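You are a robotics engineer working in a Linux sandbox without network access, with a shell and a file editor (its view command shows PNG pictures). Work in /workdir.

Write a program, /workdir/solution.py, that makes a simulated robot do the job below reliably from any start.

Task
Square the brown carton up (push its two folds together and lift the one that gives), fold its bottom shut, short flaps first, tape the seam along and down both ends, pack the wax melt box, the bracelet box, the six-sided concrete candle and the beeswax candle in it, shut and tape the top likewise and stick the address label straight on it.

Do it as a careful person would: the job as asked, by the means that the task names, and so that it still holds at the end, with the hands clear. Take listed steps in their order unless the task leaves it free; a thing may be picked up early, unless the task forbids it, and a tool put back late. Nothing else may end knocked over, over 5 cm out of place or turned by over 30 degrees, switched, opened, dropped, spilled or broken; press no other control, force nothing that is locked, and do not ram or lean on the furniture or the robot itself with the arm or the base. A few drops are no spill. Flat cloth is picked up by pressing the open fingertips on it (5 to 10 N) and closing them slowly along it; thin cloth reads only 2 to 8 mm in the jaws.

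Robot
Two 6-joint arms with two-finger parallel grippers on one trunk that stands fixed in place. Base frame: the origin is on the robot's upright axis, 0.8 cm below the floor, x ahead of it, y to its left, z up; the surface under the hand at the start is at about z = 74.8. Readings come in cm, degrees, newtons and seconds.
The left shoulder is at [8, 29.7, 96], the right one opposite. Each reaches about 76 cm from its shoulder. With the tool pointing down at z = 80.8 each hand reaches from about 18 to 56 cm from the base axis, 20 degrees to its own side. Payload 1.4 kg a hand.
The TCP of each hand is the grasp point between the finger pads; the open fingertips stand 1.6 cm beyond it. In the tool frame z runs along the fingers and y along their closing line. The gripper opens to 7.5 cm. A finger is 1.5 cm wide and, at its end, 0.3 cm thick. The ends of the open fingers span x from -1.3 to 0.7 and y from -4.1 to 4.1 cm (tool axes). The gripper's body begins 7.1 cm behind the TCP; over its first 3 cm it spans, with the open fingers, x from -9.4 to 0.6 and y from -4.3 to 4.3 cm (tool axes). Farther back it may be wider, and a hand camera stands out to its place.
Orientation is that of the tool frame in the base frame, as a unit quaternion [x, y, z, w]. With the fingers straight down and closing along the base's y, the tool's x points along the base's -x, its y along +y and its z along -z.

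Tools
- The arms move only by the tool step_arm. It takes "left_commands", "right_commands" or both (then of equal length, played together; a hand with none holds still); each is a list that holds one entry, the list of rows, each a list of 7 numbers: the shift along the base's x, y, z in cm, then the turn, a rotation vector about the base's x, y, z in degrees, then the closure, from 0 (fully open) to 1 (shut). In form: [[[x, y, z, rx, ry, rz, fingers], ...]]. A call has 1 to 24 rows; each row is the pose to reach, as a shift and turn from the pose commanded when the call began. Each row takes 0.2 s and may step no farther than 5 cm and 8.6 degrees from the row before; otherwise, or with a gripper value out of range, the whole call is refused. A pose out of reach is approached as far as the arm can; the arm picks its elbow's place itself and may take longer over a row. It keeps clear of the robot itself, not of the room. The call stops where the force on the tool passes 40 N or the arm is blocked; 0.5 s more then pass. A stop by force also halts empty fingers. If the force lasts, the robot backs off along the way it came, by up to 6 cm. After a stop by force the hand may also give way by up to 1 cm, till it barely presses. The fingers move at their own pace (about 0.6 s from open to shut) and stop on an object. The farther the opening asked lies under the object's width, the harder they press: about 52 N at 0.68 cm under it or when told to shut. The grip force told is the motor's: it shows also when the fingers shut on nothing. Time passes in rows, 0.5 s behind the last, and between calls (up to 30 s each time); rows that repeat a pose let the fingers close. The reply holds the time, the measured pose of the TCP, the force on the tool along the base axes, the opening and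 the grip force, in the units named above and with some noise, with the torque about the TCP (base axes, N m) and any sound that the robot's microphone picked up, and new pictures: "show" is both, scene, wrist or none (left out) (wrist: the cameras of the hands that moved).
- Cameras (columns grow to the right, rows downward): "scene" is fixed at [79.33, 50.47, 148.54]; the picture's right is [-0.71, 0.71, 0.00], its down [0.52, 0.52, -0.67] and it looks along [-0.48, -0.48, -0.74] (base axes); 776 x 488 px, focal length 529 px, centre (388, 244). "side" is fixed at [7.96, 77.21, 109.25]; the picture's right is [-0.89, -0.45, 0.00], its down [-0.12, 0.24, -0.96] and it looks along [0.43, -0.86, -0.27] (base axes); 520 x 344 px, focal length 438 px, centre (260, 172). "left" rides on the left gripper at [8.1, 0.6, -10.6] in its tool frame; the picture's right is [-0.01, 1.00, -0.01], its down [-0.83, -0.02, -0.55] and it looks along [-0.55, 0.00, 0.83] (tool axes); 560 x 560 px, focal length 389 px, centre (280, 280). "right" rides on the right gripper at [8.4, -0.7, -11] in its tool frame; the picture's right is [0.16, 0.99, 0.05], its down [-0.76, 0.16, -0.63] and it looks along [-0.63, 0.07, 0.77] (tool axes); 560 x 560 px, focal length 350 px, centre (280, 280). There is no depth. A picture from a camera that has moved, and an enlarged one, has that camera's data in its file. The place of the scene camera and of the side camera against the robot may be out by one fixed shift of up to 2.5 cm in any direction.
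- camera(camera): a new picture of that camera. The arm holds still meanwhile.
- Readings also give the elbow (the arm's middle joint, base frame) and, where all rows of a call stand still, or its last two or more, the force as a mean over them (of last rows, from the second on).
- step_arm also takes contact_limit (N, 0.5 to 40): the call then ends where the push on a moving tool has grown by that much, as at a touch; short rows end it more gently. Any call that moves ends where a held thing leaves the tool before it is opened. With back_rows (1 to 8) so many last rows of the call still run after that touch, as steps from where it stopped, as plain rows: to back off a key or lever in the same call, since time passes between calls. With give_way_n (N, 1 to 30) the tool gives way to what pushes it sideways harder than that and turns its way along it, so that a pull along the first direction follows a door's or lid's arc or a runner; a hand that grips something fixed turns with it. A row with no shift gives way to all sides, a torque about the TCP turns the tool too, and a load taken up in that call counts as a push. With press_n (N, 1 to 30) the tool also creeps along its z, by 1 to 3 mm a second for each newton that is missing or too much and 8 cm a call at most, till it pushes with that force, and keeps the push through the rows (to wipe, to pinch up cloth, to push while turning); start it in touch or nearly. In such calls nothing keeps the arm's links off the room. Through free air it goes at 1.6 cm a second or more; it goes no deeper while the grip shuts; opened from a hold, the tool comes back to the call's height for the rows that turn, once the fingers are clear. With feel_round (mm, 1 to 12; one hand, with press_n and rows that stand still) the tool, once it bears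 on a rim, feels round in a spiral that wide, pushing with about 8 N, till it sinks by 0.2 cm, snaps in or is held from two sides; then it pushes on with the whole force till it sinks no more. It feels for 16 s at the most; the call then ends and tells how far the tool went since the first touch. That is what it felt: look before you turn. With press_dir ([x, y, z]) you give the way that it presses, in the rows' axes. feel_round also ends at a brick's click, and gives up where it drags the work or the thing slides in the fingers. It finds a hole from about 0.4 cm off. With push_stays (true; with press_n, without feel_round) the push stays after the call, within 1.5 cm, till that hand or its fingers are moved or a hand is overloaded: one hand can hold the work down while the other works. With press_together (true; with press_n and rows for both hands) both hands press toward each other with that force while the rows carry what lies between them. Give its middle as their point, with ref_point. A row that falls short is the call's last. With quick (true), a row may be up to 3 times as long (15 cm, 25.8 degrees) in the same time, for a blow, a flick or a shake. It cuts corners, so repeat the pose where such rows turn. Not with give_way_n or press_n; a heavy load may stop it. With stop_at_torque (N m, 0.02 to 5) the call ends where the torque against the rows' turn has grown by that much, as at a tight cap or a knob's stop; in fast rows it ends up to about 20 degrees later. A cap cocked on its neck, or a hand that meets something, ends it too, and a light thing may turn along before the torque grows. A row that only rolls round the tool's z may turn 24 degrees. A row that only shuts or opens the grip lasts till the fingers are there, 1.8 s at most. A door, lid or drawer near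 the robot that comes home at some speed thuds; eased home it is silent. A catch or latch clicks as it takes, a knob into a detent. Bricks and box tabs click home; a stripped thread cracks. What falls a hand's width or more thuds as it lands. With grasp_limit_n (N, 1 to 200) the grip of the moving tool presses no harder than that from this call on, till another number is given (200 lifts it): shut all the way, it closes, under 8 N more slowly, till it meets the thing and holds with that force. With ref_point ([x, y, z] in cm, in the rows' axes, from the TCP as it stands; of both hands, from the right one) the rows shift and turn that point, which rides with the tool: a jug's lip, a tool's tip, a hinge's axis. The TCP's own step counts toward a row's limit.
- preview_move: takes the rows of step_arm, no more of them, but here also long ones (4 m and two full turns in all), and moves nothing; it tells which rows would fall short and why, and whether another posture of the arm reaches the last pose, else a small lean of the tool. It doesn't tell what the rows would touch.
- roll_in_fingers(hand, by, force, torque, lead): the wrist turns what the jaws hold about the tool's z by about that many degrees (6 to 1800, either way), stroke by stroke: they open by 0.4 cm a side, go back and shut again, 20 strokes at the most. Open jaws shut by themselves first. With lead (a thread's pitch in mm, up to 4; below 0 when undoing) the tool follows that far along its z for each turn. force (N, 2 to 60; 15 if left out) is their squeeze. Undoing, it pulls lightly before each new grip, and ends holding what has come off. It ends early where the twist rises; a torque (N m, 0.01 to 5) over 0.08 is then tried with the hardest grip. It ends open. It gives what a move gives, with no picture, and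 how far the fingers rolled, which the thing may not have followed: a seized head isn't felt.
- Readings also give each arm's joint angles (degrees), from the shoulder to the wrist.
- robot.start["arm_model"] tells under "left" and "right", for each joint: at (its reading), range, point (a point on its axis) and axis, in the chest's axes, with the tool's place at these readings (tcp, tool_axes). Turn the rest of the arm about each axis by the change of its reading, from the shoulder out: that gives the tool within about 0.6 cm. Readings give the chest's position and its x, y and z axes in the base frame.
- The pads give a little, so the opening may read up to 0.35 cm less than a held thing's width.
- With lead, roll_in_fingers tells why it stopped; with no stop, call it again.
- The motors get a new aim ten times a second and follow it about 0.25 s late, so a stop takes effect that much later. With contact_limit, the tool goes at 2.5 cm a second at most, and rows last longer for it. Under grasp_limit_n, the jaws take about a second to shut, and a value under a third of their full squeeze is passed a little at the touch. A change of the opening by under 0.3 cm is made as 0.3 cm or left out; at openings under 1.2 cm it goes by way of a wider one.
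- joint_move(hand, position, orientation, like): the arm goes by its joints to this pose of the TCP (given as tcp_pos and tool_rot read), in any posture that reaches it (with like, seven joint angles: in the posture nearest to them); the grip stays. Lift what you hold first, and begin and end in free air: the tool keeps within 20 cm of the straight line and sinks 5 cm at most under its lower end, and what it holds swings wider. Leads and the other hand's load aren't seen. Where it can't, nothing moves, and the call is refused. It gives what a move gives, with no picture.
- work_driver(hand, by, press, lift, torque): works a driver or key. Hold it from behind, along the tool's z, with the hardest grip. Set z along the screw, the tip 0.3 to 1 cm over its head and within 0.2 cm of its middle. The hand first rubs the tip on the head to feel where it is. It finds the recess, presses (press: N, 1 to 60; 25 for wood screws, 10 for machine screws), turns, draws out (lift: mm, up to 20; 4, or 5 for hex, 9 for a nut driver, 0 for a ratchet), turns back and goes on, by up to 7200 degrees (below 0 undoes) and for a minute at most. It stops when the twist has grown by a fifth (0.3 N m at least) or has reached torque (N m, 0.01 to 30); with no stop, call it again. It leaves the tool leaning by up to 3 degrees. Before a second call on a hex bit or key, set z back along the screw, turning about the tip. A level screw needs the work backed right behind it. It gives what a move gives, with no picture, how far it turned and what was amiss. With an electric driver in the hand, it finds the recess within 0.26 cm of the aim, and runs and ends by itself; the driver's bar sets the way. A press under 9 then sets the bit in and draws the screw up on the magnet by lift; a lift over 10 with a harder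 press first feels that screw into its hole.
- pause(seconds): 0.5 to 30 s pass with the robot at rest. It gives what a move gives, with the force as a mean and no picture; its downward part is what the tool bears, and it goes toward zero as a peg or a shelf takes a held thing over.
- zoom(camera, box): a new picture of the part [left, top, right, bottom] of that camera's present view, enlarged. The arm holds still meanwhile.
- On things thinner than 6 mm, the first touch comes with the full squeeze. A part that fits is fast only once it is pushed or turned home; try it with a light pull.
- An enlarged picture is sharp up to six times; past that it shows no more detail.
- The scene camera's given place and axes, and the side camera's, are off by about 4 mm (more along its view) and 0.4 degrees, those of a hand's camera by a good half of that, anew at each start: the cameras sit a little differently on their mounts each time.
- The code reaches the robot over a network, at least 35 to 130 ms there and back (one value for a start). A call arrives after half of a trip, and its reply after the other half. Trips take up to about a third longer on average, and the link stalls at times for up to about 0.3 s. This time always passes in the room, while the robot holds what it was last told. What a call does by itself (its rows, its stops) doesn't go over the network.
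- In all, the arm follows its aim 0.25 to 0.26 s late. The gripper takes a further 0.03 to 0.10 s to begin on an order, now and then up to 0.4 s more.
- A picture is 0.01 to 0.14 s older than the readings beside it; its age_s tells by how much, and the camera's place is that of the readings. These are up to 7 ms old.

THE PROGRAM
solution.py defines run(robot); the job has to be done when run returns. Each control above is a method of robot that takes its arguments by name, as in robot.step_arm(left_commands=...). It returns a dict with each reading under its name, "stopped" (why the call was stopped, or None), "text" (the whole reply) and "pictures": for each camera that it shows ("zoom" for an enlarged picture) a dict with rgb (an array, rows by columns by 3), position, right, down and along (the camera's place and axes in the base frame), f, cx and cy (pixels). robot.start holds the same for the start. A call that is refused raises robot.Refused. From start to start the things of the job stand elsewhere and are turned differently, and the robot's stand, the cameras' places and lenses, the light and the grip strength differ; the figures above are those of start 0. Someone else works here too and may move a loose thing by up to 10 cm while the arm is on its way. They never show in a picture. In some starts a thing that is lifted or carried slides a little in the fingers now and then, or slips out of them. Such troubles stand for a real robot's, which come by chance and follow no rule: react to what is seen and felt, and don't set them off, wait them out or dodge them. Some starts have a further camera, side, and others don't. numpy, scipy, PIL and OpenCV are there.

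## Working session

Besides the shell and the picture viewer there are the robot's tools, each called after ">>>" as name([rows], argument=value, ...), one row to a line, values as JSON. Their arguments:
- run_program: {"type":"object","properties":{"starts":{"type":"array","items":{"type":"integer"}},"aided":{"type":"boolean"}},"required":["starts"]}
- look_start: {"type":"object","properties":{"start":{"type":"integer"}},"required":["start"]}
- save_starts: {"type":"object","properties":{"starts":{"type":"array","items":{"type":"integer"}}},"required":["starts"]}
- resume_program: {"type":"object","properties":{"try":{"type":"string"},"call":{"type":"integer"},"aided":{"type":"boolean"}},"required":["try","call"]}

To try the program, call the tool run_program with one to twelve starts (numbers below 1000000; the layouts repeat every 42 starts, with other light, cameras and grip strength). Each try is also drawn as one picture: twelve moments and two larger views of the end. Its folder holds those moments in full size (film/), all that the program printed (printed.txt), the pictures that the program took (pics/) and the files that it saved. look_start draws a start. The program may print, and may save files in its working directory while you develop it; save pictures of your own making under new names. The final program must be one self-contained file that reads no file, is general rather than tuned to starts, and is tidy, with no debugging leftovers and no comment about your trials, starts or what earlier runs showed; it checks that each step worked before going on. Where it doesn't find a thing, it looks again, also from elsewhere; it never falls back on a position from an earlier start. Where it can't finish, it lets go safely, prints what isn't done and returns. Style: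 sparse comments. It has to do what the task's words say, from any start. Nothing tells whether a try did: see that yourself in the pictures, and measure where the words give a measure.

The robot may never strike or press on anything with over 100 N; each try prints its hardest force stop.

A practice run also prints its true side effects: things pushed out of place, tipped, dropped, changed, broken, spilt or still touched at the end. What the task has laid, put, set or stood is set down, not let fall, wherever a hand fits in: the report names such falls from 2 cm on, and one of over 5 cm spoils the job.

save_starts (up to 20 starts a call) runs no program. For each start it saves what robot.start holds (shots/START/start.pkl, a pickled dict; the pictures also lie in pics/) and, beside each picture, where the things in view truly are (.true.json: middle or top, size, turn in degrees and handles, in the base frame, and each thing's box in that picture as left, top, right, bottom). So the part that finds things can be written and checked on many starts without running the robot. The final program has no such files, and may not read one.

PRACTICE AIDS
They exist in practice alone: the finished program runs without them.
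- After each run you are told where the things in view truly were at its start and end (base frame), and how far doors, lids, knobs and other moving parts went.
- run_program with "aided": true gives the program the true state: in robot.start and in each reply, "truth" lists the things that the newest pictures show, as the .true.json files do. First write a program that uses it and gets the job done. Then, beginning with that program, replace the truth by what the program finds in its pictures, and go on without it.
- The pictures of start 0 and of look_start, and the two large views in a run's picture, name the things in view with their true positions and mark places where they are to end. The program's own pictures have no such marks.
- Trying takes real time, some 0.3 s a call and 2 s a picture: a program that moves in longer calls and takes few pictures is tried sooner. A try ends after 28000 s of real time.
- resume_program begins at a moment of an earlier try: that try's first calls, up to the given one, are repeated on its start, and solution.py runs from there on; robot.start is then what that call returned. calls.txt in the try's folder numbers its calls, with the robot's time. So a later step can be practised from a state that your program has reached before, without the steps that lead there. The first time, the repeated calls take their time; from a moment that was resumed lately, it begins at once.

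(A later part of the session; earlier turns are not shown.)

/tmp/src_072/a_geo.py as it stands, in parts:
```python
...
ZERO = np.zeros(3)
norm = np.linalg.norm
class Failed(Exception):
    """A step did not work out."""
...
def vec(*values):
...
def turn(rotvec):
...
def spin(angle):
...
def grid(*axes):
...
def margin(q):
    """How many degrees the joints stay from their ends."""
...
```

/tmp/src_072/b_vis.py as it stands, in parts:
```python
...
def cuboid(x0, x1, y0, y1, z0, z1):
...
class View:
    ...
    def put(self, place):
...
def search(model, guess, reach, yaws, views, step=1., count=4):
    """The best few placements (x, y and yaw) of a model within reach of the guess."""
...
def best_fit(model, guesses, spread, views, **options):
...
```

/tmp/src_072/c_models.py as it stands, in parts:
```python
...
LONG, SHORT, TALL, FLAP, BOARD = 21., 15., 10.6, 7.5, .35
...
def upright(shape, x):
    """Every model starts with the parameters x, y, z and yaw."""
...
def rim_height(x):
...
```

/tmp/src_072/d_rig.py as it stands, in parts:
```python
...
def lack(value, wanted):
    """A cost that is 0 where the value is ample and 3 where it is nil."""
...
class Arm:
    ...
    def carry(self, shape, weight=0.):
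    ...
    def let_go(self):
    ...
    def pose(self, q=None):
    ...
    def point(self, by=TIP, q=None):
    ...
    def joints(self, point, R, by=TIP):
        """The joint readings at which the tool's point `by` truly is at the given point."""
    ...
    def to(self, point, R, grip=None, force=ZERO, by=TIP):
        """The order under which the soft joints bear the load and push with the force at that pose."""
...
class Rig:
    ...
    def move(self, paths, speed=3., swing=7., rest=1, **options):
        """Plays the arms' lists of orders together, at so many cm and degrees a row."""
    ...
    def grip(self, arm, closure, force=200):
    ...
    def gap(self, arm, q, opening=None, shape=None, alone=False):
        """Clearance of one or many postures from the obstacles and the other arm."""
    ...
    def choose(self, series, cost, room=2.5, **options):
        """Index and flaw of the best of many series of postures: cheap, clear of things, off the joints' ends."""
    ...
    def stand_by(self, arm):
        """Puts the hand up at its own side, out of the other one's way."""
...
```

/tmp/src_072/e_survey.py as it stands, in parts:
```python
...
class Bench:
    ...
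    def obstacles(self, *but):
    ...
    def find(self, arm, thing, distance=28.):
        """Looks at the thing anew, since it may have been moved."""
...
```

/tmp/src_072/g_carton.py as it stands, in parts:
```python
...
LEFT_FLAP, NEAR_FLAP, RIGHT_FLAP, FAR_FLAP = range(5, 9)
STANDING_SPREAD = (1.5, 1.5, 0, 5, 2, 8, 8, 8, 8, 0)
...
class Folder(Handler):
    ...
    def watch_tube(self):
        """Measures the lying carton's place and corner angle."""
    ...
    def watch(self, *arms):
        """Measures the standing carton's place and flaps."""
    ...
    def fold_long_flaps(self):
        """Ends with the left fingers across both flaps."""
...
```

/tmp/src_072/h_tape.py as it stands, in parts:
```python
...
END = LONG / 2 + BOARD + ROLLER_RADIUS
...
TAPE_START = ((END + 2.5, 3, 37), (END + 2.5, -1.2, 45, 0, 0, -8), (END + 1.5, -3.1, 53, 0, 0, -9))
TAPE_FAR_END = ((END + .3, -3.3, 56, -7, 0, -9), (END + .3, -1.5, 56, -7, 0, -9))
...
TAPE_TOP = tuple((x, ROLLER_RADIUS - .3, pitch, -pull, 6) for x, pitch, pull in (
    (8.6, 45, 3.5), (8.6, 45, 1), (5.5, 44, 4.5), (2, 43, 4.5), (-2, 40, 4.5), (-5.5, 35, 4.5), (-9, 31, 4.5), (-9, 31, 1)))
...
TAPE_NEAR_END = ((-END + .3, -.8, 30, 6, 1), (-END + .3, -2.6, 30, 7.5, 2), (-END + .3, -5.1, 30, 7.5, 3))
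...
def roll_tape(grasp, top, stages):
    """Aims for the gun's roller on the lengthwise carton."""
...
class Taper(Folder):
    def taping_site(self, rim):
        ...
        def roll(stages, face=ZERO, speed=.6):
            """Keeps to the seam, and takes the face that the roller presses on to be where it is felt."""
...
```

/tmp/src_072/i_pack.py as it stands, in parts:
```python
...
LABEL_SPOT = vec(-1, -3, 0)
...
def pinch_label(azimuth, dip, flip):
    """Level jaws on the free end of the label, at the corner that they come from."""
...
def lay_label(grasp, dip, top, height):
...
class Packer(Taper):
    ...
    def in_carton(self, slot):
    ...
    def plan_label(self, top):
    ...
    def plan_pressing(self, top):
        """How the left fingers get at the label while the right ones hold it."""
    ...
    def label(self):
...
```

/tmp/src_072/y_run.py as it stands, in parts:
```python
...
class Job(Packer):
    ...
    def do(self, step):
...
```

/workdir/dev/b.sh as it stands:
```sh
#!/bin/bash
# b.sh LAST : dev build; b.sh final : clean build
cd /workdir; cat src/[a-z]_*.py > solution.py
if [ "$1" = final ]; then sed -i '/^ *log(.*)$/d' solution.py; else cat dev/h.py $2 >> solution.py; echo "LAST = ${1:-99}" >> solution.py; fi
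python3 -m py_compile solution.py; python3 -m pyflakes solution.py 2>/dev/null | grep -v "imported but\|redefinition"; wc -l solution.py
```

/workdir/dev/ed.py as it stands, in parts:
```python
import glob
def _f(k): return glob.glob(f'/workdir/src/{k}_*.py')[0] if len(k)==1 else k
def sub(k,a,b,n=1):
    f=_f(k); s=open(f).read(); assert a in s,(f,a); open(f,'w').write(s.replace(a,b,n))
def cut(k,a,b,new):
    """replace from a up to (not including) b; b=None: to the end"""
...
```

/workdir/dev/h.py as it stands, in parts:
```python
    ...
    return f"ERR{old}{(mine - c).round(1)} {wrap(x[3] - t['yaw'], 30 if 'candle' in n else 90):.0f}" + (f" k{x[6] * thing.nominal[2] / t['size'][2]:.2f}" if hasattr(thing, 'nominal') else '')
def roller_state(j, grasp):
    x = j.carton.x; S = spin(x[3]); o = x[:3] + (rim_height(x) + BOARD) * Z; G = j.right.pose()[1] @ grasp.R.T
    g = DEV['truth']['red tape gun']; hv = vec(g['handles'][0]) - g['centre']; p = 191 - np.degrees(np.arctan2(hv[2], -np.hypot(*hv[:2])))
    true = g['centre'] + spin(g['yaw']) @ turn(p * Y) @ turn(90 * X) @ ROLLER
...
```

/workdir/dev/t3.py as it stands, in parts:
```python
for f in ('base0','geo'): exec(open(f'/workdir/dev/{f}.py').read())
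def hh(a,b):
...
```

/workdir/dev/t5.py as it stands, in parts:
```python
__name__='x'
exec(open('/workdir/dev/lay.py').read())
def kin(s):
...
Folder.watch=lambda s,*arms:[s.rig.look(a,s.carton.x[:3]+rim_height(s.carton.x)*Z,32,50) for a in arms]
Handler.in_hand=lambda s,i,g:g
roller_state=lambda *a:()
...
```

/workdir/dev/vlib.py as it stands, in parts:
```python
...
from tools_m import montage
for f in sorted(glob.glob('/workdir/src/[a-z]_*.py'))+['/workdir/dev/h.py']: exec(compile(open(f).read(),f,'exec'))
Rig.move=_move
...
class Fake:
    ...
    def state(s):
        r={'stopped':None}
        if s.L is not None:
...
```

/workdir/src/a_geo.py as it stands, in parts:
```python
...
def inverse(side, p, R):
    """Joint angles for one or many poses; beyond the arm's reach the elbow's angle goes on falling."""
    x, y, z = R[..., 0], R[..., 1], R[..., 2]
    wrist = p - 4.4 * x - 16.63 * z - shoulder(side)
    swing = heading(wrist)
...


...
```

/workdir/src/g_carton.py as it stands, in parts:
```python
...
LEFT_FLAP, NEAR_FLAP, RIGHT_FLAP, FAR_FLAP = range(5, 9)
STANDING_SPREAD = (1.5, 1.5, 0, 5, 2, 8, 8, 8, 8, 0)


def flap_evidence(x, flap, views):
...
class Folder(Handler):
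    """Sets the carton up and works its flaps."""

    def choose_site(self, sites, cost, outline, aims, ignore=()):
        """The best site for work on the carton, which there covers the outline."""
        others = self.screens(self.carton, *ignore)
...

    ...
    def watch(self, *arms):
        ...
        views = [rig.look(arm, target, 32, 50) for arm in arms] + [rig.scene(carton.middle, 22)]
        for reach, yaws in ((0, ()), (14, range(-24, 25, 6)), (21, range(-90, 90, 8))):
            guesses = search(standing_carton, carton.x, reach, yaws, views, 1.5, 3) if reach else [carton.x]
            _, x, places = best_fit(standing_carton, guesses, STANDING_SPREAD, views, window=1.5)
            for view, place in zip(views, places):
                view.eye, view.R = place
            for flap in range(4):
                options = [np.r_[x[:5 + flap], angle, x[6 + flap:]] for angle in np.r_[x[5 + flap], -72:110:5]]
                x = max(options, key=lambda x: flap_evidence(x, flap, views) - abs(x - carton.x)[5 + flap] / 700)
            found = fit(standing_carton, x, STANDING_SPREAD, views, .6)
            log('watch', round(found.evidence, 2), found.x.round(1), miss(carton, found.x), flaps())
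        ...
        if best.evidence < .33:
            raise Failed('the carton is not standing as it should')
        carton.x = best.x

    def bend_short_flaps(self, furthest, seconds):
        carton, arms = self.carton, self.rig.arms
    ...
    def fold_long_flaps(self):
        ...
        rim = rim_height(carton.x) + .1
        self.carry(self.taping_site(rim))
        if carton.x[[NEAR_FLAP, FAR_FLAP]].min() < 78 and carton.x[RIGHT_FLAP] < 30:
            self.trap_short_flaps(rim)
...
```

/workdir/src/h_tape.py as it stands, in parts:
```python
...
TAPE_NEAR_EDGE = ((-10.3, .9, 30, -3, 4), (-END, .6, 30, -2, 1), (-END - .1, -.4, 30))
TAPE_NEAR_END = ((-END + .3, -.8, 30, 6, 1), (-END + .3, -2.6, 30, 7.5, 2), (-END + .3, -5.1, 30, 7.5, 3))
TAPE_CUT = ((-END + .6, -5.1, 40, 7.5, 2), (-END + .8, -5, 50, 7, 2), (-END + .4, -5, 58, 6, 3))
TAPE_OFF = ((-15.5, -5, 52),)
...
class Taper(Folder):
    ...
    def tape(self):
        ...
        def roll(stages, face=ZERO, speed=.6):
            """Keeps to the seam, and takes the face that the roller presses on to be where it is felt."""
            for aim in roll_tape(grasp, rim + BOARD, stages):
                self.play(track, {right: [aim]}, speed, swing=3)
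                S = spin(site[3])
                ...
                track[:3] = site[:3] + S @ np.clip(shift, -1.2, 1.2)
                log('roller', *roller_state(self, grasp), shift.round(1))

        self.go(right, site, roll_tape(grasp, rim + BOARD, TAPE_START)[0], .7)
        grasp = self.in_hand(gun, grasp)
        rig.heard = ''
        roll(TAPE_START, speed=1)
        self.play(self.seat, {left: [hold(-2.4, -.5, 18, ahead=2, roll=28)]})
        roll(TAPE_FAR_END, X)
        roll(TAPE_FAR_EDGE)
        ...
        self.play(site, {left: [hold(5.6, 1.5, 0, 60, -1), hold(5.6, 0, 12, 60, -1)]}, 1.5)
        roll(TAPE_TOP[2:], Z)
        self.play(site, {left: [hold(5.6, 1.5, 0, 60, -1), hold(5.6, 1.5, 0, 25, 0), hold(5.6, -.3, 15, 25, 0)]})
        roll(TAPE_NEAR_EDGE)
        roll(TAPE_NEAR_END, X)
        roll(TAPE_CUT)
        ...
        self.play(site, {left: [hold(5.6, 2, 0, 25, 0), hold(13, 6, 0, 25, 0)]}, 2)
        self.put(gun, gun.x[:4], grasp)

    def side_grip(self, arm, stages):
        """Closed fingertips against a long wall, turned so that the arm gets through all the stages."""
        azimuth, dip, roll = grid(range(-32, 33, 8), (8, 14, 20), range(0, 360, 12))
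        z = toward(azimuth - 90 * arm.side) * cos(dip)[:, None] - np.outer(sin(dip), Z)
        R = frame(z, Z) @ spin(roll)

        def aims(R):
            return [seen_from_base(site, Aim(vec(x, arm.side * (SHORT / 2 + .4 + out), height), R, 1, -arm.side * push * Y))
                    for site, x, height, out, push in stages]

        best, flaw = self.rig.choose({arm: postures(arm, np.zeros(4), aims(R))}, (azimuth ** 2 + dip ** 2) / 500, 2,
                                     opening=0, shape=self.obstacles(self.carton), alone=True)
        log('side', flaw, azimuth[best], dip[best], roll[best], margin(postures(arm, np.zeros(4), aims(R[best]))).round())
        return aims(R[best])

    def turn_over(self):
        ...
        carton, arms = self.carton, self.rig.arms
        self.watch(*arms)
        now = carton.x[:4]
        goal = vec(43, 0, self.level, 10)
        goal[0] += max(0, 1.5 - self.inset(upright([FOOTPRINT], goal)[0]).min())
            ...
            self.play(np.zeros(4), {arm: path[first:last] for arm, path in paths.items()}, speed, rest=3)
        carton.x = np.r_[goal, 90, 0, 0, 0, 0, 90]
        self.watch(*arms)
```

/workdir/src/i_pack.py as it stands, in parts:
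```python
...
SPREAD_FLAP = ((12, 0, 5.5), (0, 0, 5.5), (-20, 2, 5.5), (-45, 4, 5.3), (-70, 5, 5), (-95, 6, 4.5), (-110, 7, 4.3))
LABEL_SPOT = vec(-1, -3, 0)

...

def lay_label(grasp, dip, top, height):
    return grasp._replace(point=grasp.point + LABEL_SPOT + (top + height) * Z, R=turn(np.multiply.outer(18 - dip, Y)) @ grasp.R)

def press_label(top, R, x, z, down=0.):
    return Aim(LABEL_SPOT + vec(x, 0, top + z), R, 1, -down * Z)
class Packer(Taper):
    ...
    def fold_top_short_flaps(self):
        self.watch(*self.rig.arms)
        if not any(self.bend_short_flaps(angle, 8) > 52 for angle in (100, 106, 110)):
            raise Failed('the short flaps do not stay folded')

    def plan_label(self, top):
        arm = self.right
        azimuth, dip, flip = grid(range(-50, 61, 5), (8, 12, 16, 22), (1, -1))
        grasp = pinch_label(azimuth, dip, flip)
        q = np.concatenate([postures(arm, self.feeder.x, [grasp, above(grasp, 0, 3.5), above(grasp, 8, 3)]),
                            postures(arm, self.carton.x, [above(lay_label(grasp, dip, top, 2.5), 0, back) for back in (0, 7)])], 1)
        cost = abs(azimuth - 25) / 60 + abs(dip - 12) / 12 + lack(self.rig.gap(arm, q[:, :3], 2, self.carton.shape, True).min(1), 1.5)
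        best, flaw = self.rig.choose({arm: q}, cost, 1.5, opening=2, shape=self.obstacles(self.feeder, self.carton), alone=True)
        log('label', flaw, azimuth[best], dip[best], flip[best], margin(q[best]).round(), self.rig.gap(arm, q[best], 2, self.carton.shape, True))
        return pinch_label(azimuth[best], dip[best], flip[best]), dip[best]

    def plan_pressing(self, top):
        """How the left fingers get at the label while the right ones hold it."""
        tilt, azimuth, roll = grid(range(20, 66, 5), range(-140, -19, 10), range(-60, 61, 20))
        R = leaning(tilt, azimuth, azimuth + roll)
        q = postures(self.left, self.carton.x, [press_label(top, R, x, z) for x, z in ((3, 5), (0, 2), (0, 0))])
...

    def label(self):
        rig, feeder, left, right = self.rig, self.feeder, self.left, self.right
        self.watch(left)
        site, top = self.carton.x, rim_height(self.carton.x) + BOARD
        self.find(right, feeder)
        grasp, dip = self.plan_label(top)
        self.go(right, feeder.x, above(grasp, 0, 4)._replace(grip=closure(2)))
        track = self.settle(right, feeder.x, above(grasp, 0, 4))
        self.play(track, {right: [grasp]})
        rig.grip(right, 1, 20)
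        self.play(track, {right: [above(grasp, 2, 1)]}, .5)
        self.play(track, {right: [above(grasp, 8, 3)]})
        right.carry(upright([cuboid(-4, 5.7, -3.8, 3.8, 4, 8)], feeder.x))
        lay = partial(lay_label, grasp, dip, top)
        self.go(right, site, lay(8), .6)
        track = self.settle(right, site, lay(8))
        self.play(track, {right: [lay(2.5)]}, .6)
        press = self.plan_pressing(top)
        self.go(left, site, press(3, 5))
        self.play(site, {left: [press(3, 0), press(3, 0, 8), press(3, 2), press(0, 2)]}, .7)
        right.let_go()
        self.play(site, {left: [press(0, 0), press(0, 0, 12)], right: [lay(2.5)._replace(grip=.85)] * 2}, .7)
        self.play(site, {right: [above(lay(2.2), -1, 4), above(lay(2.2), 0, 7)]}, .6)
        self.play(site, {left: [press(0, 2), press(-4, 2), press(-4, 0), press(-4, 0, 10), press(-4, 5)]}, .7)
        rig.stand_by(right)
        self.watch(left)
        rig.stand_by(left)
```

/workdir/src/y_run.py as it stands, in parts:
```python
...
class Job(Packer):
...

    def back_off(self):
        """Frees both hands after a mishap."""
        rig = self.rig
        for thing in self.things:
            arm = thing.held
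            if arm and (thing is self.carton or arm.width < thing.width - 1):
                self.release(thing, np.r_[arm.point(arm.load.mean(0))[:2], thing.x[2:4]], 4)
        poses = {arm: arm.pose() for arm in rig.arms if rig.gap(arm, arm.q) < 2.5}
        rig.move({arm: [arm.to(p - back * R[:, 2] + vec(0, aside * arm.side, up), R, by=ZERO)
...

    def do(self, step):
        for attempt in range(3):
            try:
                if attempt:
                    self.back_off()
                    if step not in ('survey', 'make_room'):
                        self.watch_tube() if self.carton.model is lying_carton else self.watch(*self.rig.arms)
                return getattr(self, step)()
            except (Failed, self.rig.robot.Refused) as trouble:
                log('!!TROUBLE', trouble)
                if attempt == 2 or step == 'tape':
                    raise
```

```bash
cd /workdir && cat > /tmp/e.py <<'EOF'
import sys; sys.path.insert(0,'/workdir/dev')
from ed import *
# watch: flaps are fixed once taped
sub('g','''    """Sets the carton up and works its flaps."""
''','''    """Sets the carton up and works its flaps."""

    taped = False
''')
sub('g','''        for reach, yaws in ((0, ()), (14''','''        loose, spread = range(0 if self.taped else 4), TAPED_SPREAD if self.taped else STANDING_SPREAD
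        for reach, yaws in ((0, ()), (14''')
sub('g','best_fit(standing_carton, guesses, STANDING_SPREAD, views, window=1.5)','best_fit(standing_carton, guesses, spread, views, window=1.5)')
sub('g','for flap in range(4):','for flap in loose:')
sub('g','fit(standing_carton, x, STANDING_SPREAD, views, .6)','fit(standing_carton, x, spread, views, .6)')
sub('g','''            raise Failed('the carton is not standing as it should')
        carton.x = best.x
''','''            raise Failed('the carton is not standing as it should')
        carton.x = best.x
        return views
''')
sub('g','STANDING_SPREAD = (1.5, 1.5, 0, 5, 2, 8, 8, 8, 8, 0)\n','STANDING_SPREAD = (1.5, 1.5, 0, 5, 2, 8, 8, 8, 8, 0)\nTAPED_SPREAD = (1.5, 1.5, 0, 5, 0, 0, 0, 0, 0, 0)\n')
sub('g','''        self.carry(self.taping_site(rim))
''','''        if carton.x[RIGHT_FLAP] < 30:
            self.carry(self.taping_site(rim))
''')
# tape
sub('h','(-END + .3, -2.6, 30, 7.5, 2), (-END + .3, -5.1, 30, 7.5, 3))','(-END + .3, -2.6, 29, 7.5, 2), (-END + .3, -4.5, 28, 7.5, 3))')
sub('h','TAPE_CUT = ((-END + .6, -5.1, 40, 7.5, 2), (-END + .8, -5, 50, 7, 2), (-END + .4, -5, 58, 6, 3))','TAPE_CUT = ((-END + .6, -4.5, 40, 7.5, 2), (-END + .8, -4.5, 50, 7, 2), (-END + .4, -4.5, 58, 6, 3))')
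sub('h','''        self.put(gun, gun.x[:4], grasp)
''','''        self.put(gun, gun.x[:4], grasp)
        log('sounds', sounds)
        if not all('rip' in heard and 'snap' not in heard for heard in sounds):
            raise Failed('the tape did not run off in one piece')
        self.check_tape()

    def check_tape(self):
        carton, self.taped = self.carton, True
        carton.x[LEFT_FLAP:FAR_FLAP + 1] = 90
        views = self.watch(*self.rig.arms)
        top = rim_height(carton.x) + BOARD
        strip = partial(upright, [cuboid(-LONG / 2 - BOARD, LONG / 2 + BOARD, -2.4, 2.4, top, top + .01)])
        found = fit(strip, carton.x[:4], (1, 1, 0, 3), views)
        log('strip', found.evidence, (found.x[:3] - carton.x[:3]) @ spin(carton.x[3]), found.x[3] - carton.x[3])
        if found.evidence < .35 or norm(found.x[:3] - carton.x[:3]) > 1.8:
            raise Failed('the tape does not cover the seam')
''')
sub('h','''            for aim in roll_tape(grasp, rim + BOARD, stages):
                self.play(track''','''            rig.heard = ''
            for aim in roll_tape(grasp, rim + BOARD, stages):
                self.play(track''')
sub('h','''                log('roller', *roller_state(self, grasp), shift.round(1))
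''','''                log('roller', *roller_state(self, grasp), shift.round(1))
            return rig.heard
''')
sub('h','''        rig.heard = ''
        roll(TAPE_START''','''        roll(TAPE_START''')
sub('h','        roll(TAPE_FAR_END, X)','        sounds = [roll(TAPE_FAR_END, X)]')
sub('h','        roll(TAPE_TOP[2:], Z)','        sounds.append(roll(TAPE_TOP[2:], Z))')
sub('h','        roll(TAPE_NEAR_END, X)','        sounds.append(roll(TAPE_NEAR_END, X).partition(\'snap\')[0])')
sub('h','''        self.watch(*arms)
        now = carton.x[:4]
''','''        now = carton.x[:4]
''')
sub('h','''        carton.x = np.r_[goal, 90, 0, 0, 0, 0, 90]
''','''        carton.x, self.taped = np.r_[goal, 90, 0, 0, 0, 0, 90], False
''')
# label
sub('i','LABEL_SPOT = vec(-1, -3, 0)','LABEL_SPOT = vec(-1.5, -2, 0)')
cut('i','def lay_label(','def press_label','''def lay_label(azimuth, flip, top, height):
    """The label's far end comes to the carton first, and both its sides are level."""
    level = pinch_label(azimuth, 0 * azimuth, flip)
    return level._replace(point=level.point + LABEL_SPOT + np.multiply.outer(top + height, Z),
                          R=turn(np.multiply.outer(6.5 * height, Y)) @ level.R)


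''')
cut('i','    def plan_label(','    def plan_pressing','''    def plan_label(self, top):
        """The grasp on the label, and the aim that lays it."""
        arm, carton = self.right, self.carton
        azimuth, dip, flip, height = grid(range(-50, 61, 5), (8, 12, 16, 22), (1, -1), (1.6, 2.2, 2.8, 3.4))
        grasp, lay = pinch_label(azimuth, dip, flip), lay_label(azimuth, flip, top, height)
        q = np.concatenate([postures(arm, self.feeder.x, [grasp, above(grasp, 0, 4), above(grasp, 8, 3)]),
                            postures(arm, carton.x, [lay, above(lay, 0, 7), above(lay, 6)])], 1)
        gaps = self.rig.gap(arm, q, 1.2, carton.shape, True)
        cost = (abs(azimuth - 25) / 60 + abs(dip - 12) / 12 + abs(height - 2) / 2
                + lack(gaps[:, :3].min(1), 1.5) + lack(gaps[:, 3:].min(1), .7))
        best, flaw = self.rig.choose({arm: q}, cost, 1.5, opening=2, shape=self.obstacles(self.feeder, carton), alone=True)
        log('label', flaw, azimuth[best], dip[best], flip[best], height[best], margin(q[best]).round(), gaps[best])
        return [aim._replace(point=aim.point[best], R=aim.R[best]) for aim in (grasp, lay)]

''')
cut('i','    def label(self)',None,'''    def label(self):
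        rig, feeder, left, right = self.rig, self.feeder, self.left, self.right
        self.find(right, feeder)
        top = rim_height(self.carton.x) + BOARD
        grasp, lay = self.plan_label(top)
        self.go(right, feeder.x, above(grasp, 0, 4)._replace(grip=closure(2)))
        track = self.settle(right, feeder.x, above(grasp, 0, 4))
        self.play(track, {right: [grasp]})
        rig.grip(right, 1, 20)
        self.play(track, {right: [above(grasp, 2, 1)]}, .5)
        self.play(track, {right: [above(grasp, 8, 3)]})
        right.carry(upright([cuboid(-4, 5.7, -3.8, 3.8, 4, 8)], feeder.x))
        self.watch(left)
        rig.stand_by(left)
        site = self.carton.x
        self.go(right, site, above(lay, 6), .6)
        track = self.settle(right, site, above(lay, 6))
        self.play(track, {right: [lay]}, .6)
        right.let_go()
        press = self.plan_pressing(top)
        self.go(left, site, press(3, 5))
        self.play(site, {left: [press(3, 0), press(3, 0, 8), press(3, 2), press(0, 2)]}, .7)
        self.play(site, {left: [press(0, 0), press(0, 0, 12)], right: [lay._replace(grip=.85)] * 2}, .7)
        self.play(site, {right: [above(lay, -.6, 4), above(lay, 0, 7)]}, .6)
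        self.play(site, {left: [press(0, 2), press(-4, 2), press(-4, 0), press(-4, 0, 10), press(-4, 5)]}, .7)
        rig.stand_by(right)
        views = self.watch(left)
        rig.stand_by(left)
        spot = self.in_carton(np.r_[LABEL_SPOT + top * Z, 0])
        found = best_fit(label_shape, search(label_shape, spot, 4, (-8, 0, 8), views), (1, 1, 0, 5), views)
        log('stuck', found.evidence, (found.x[:3] - self.carton.x[:3]) @ spin(spot[3]), found.x[3] - spot[3])
''')
sub('i','> 52 for angle','> 48 for angle')
cut('y','        poses = {arm','        for thing in self.things:\n            if thing.held:\n                self.put','''        for arm in sorted(rig.arms, key=lambda arm: -arm.point()[2]):
            if rig.gap(arm, arm.q) < 2.5:
                self.withdraw(arm)
''')
sub('y','''    def back_off(self):''','''    def withdraw(self, arm):
        p, R = arm.pose()
        back, up, ahead, aside = grid((0, 3, 6), (3, 6, 9, 12), (-3, 0, 3), (-3, 0, 3, 6))
        shifts = np.c_[ahead, aside * arm.side, up] - np.outer(back, R[:, 2])
        q = arm.joints(p + shifts[:, None] * vec(.5, 1)[:, None], R, ZERO)
        best, _ = self.rig.choose({arm: q}, norm(shifts - 7 * Z + 3 * R[:, 2], axis=1) / 5)
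        self.rig.move({arm: [arm.to(p + fraction * shifts[best], R, by=ZERO) for fraction in (0, .5, 1)]}, 1.5)

    def back_off(self):''')
cut('y','    def do(self, step):',None,'''    def do(self, step):
        for attempt in range(4):
            try:
                if attempt:
                    self.back_off()
                    self.taped &= step != 'tape'
                    if step not in ('survey', 'make_room'):
                        self.watch_tube() if self.carton.model is lying_carton else self.watch(*self.rig.arms)
                    if step == 'tape':
                        self.fold_long_flaps()
                return getattr(self, step)()
            except (Failed, self.rig.robot.Refused) as trouble:
                log('!!TROUBLE', trouble)
                if attempt == 3:
                    raise
''')
sub('a','''    x, y, z = R[..., 0], R[..., 1], R[..., 2]
''','''    x, y, z, _ = np.broadcast_arrays(R[..., 0], R[..., 1], R[..., 2], p)
''')
sub('/workdir/dev/h.py',"""def roller_state(j, grasp):
""","""def roller_state(j, grasp):
    if not DEV['truth']: return ()
""")
for f in ('kin','t5'):
    sub(f'/workdir/dev/{f}.py','Handler.in_hand=lambda','search=lambda m,x,*a:[x]\nHandler.in_hand=lambda')
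EOF
python3 /tmp/e.py && dev/b.sh 13; ls /tmp/job_*; time python3 dev/t5.py 3 9 2>&1 | cut -c1-170 | grep -v "^site\|^pack\|^side"
```

```text
2110 solution.py
/tmp/job_12.pkl
/tmp/job_15.pkl
/tmp/job_16.pkl
/tmp/job_19.pkl
/tmp/job_3.pkl
/tmp/job_4.pkl
/tmp/job_6.pkl
/tmp/job_7.pkl
/tmp/job_9.pkl
## 3 [ 47.37  -0.43  75.11 -70.92   2.1 ]
  ! tape 64 {'l': 25} gap 0.7
  ! roll 49 {'r': 26} gap 0.2
  ! roll 49 {'r': 25} gap -0.9
sounds ['', '', '']
FAILED the tape did not run off in one piece ['<module>', 'tape']
3 337
## 9 [ 42.67   6.78  74.63 -70.39   2.1 ]
  ! tape 64 {'l': 28} gap 0.7
  ! roll 49 {'r': 24} gap 0.2
  ! roll 49 {'r': 28} gap -1.0
sounds ['', '', '']
FAILED the tape did not run off in one piece ['<module>', 'tape']
4 332
real	0m6.990s
user	0m9.382s
sys	0m0.124s
```

```bash
cd /workdir && sed -i "s/r={'stopped':None}/r={'stopped':None,'heard':'rip'}/" dev/vlib.py; for d in runs/06[89]* runs/072*; do grep " roll:" $d/log.txt | awk '{h="."; if($NF~/rip|snap/)h=$NF; printf "%s ",h; if(NR==3||NR==5||NR==8||NR==10||NR==16||NR==19||NR==22)printf "| "} END{print ""}'; done;  time python3 dev/t5.py 3 4 6 7 9 15 16 19 2>&1 | cut -c1-170 | grep -v "^site\|^pack\|^side\|roll\|tape 64\|^sounds\|^strip\|^stuck"
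```

```text
. . . | . rip | rip . rip | . . | . rip rip rip rip . | . . . | rip rip rip | . snap . . 
. . . | . rip | . rip rip | . . | . rip rip rip rip . | rip . . | rip rip rip | . snap . . 
. . . | rip rip | rip . rip | . rip | . rip rip rip rip . | . . . | rip rip rip | . snap . . 
. . . | . rip | rip . rip | . . | . rip rip rip rip . | . . . | rip . rip | . snap . . 
. . . | rip rip | rip . rip | . . | rip rip rip rip rip . | . . . | rip rip rip | . snap . . 
. . . | . rip | rip . . | rip . | rip rip rip rip rip . | . . . | rip rip rip | . snap . . 
. . . | . rip | rip . rip | rip rip | rip rip rip rip rip . | . . . | . rip rip | . snap . . 
. . . | . rip | rip . rip | . . | rip rip rip rip rip . | . . . | rip rip rip | . snap . . 
. . . | . rip | . rip . | rip . | rip rip rip rip rip . | . . . | rip rip rip | . snap . . 
. . . | rip rip | rip . rip | . . | rip rip rip rip rip . | . . . | . rip rip | . snap . . 
## 3 [ 47.37  -0.43  75.11 -70.92   2.1 ]
coax 0.0019171248067138312 270.0 -0.25 50.0 20.0 0.0 -77.46108332837335
coax 0.0 270.0 -0.25 40.0 20.0 0.0 -77.46108332837335
label 0.0 25.0 12.0 1.0 2.8 [34. 33. 34. 21. 12. 22.] [4.   4.   4.   0.79 3.42 4.  ]
press 0.0 35.0 -100.0 20.0 [23. 37. 40.]
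10 847
## 4 [ 32.47  -1.16  73.52 -21.33   2.1 ]
label 0.006962688878627369 35.0 12.0 1.0 2.8 [24. 20. 21. 24. 17. 24.] [4.   4.   4.   0.68 3.24 4.  ]
press 0.06921271775129102 35.0 -70.0 0.0 [33. 43. 46.]
9 814
## 6 [ 53.25  17.78  74.29 -99.9    2.1 ]
label 0.8565373306655466 25.0 22.0 1.0 2.8 [27. 20. 22. 20. 12. 22.] [4.   4.   4.   0.79 3.42 4.  ]
press 0.0 35.0 -90.0 20.0 [22. 36. 39.]
10 831
## 7 [ 41.45  -6.46  73.41 -97.11   2.1 ]
label 0.0 25.0 12.0 1.0 2.8 [13. 11. 12. 22. 13. 23.] [4.   3.59 3.76 0.79 3.42 4.  ]
press 0.03545400622588504 45.0 -130.0 0.0 [14. 32. 35.]
10 827
## 9 [ 42.67   6.78  74.63 -70.39   2.1 ]
label 0.07918379233062224 -25.0 12.0 -1.0 3.4 [10.  8. 13. 17.  9. 20.] [4.   4.   4.   1.04 3.99 4.  ]
press 0.04843899600581986 55.0 -130.0 0.0 [11. 32. 32.]
9 804
## 15 [ 51.49  15.08  73.81 -73.01   2.1 ]
  ! bend_short_flaps 331 {'l': -3} gap 18.4
label 0.0 35.0 16.0 1.0 2.8 [12. 10. 11. 22. 14. 22.] [4.   4.   4.   0.68 3.24 4.  ]
press 0.06921271775128779 35.0 -70.0 0.0 [38. 47. 50.]
10 775
## 16 [ 39.73   3.53  74.59 -77.19   2.1 ]
label 0.0 40.0 12.0 1.0 2.8 [26. 22. 23. 20. 13. 20.] [4.   4.   4.   0.57 3.23 4.  ]
press 0.10646800501475177 35.0 -70.0 0.0 [34. 44. 47.]
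11 855
## 19 [  44.25    4.12   73.65 -123.09    2.1 ]
label 1.8463147706986487 -45.0 12.0 1.0 2.8 [12. 10.  9.  9.  2. 11.] [4.   3.83 4.   1.03 1.95 4.  ]
press 0.04953030942496141 40.0 -120.0 0.0 [21. 35. 38.]
11 821
real	1m19.708s
user	1m50.170s
sys	0m0.867s
```

```bash
cd /workdir; free -m | head -2
```

```text
               total        used        free      shared  buff/cache   available
Mem:            3984         355        3514          13         346        3629
```

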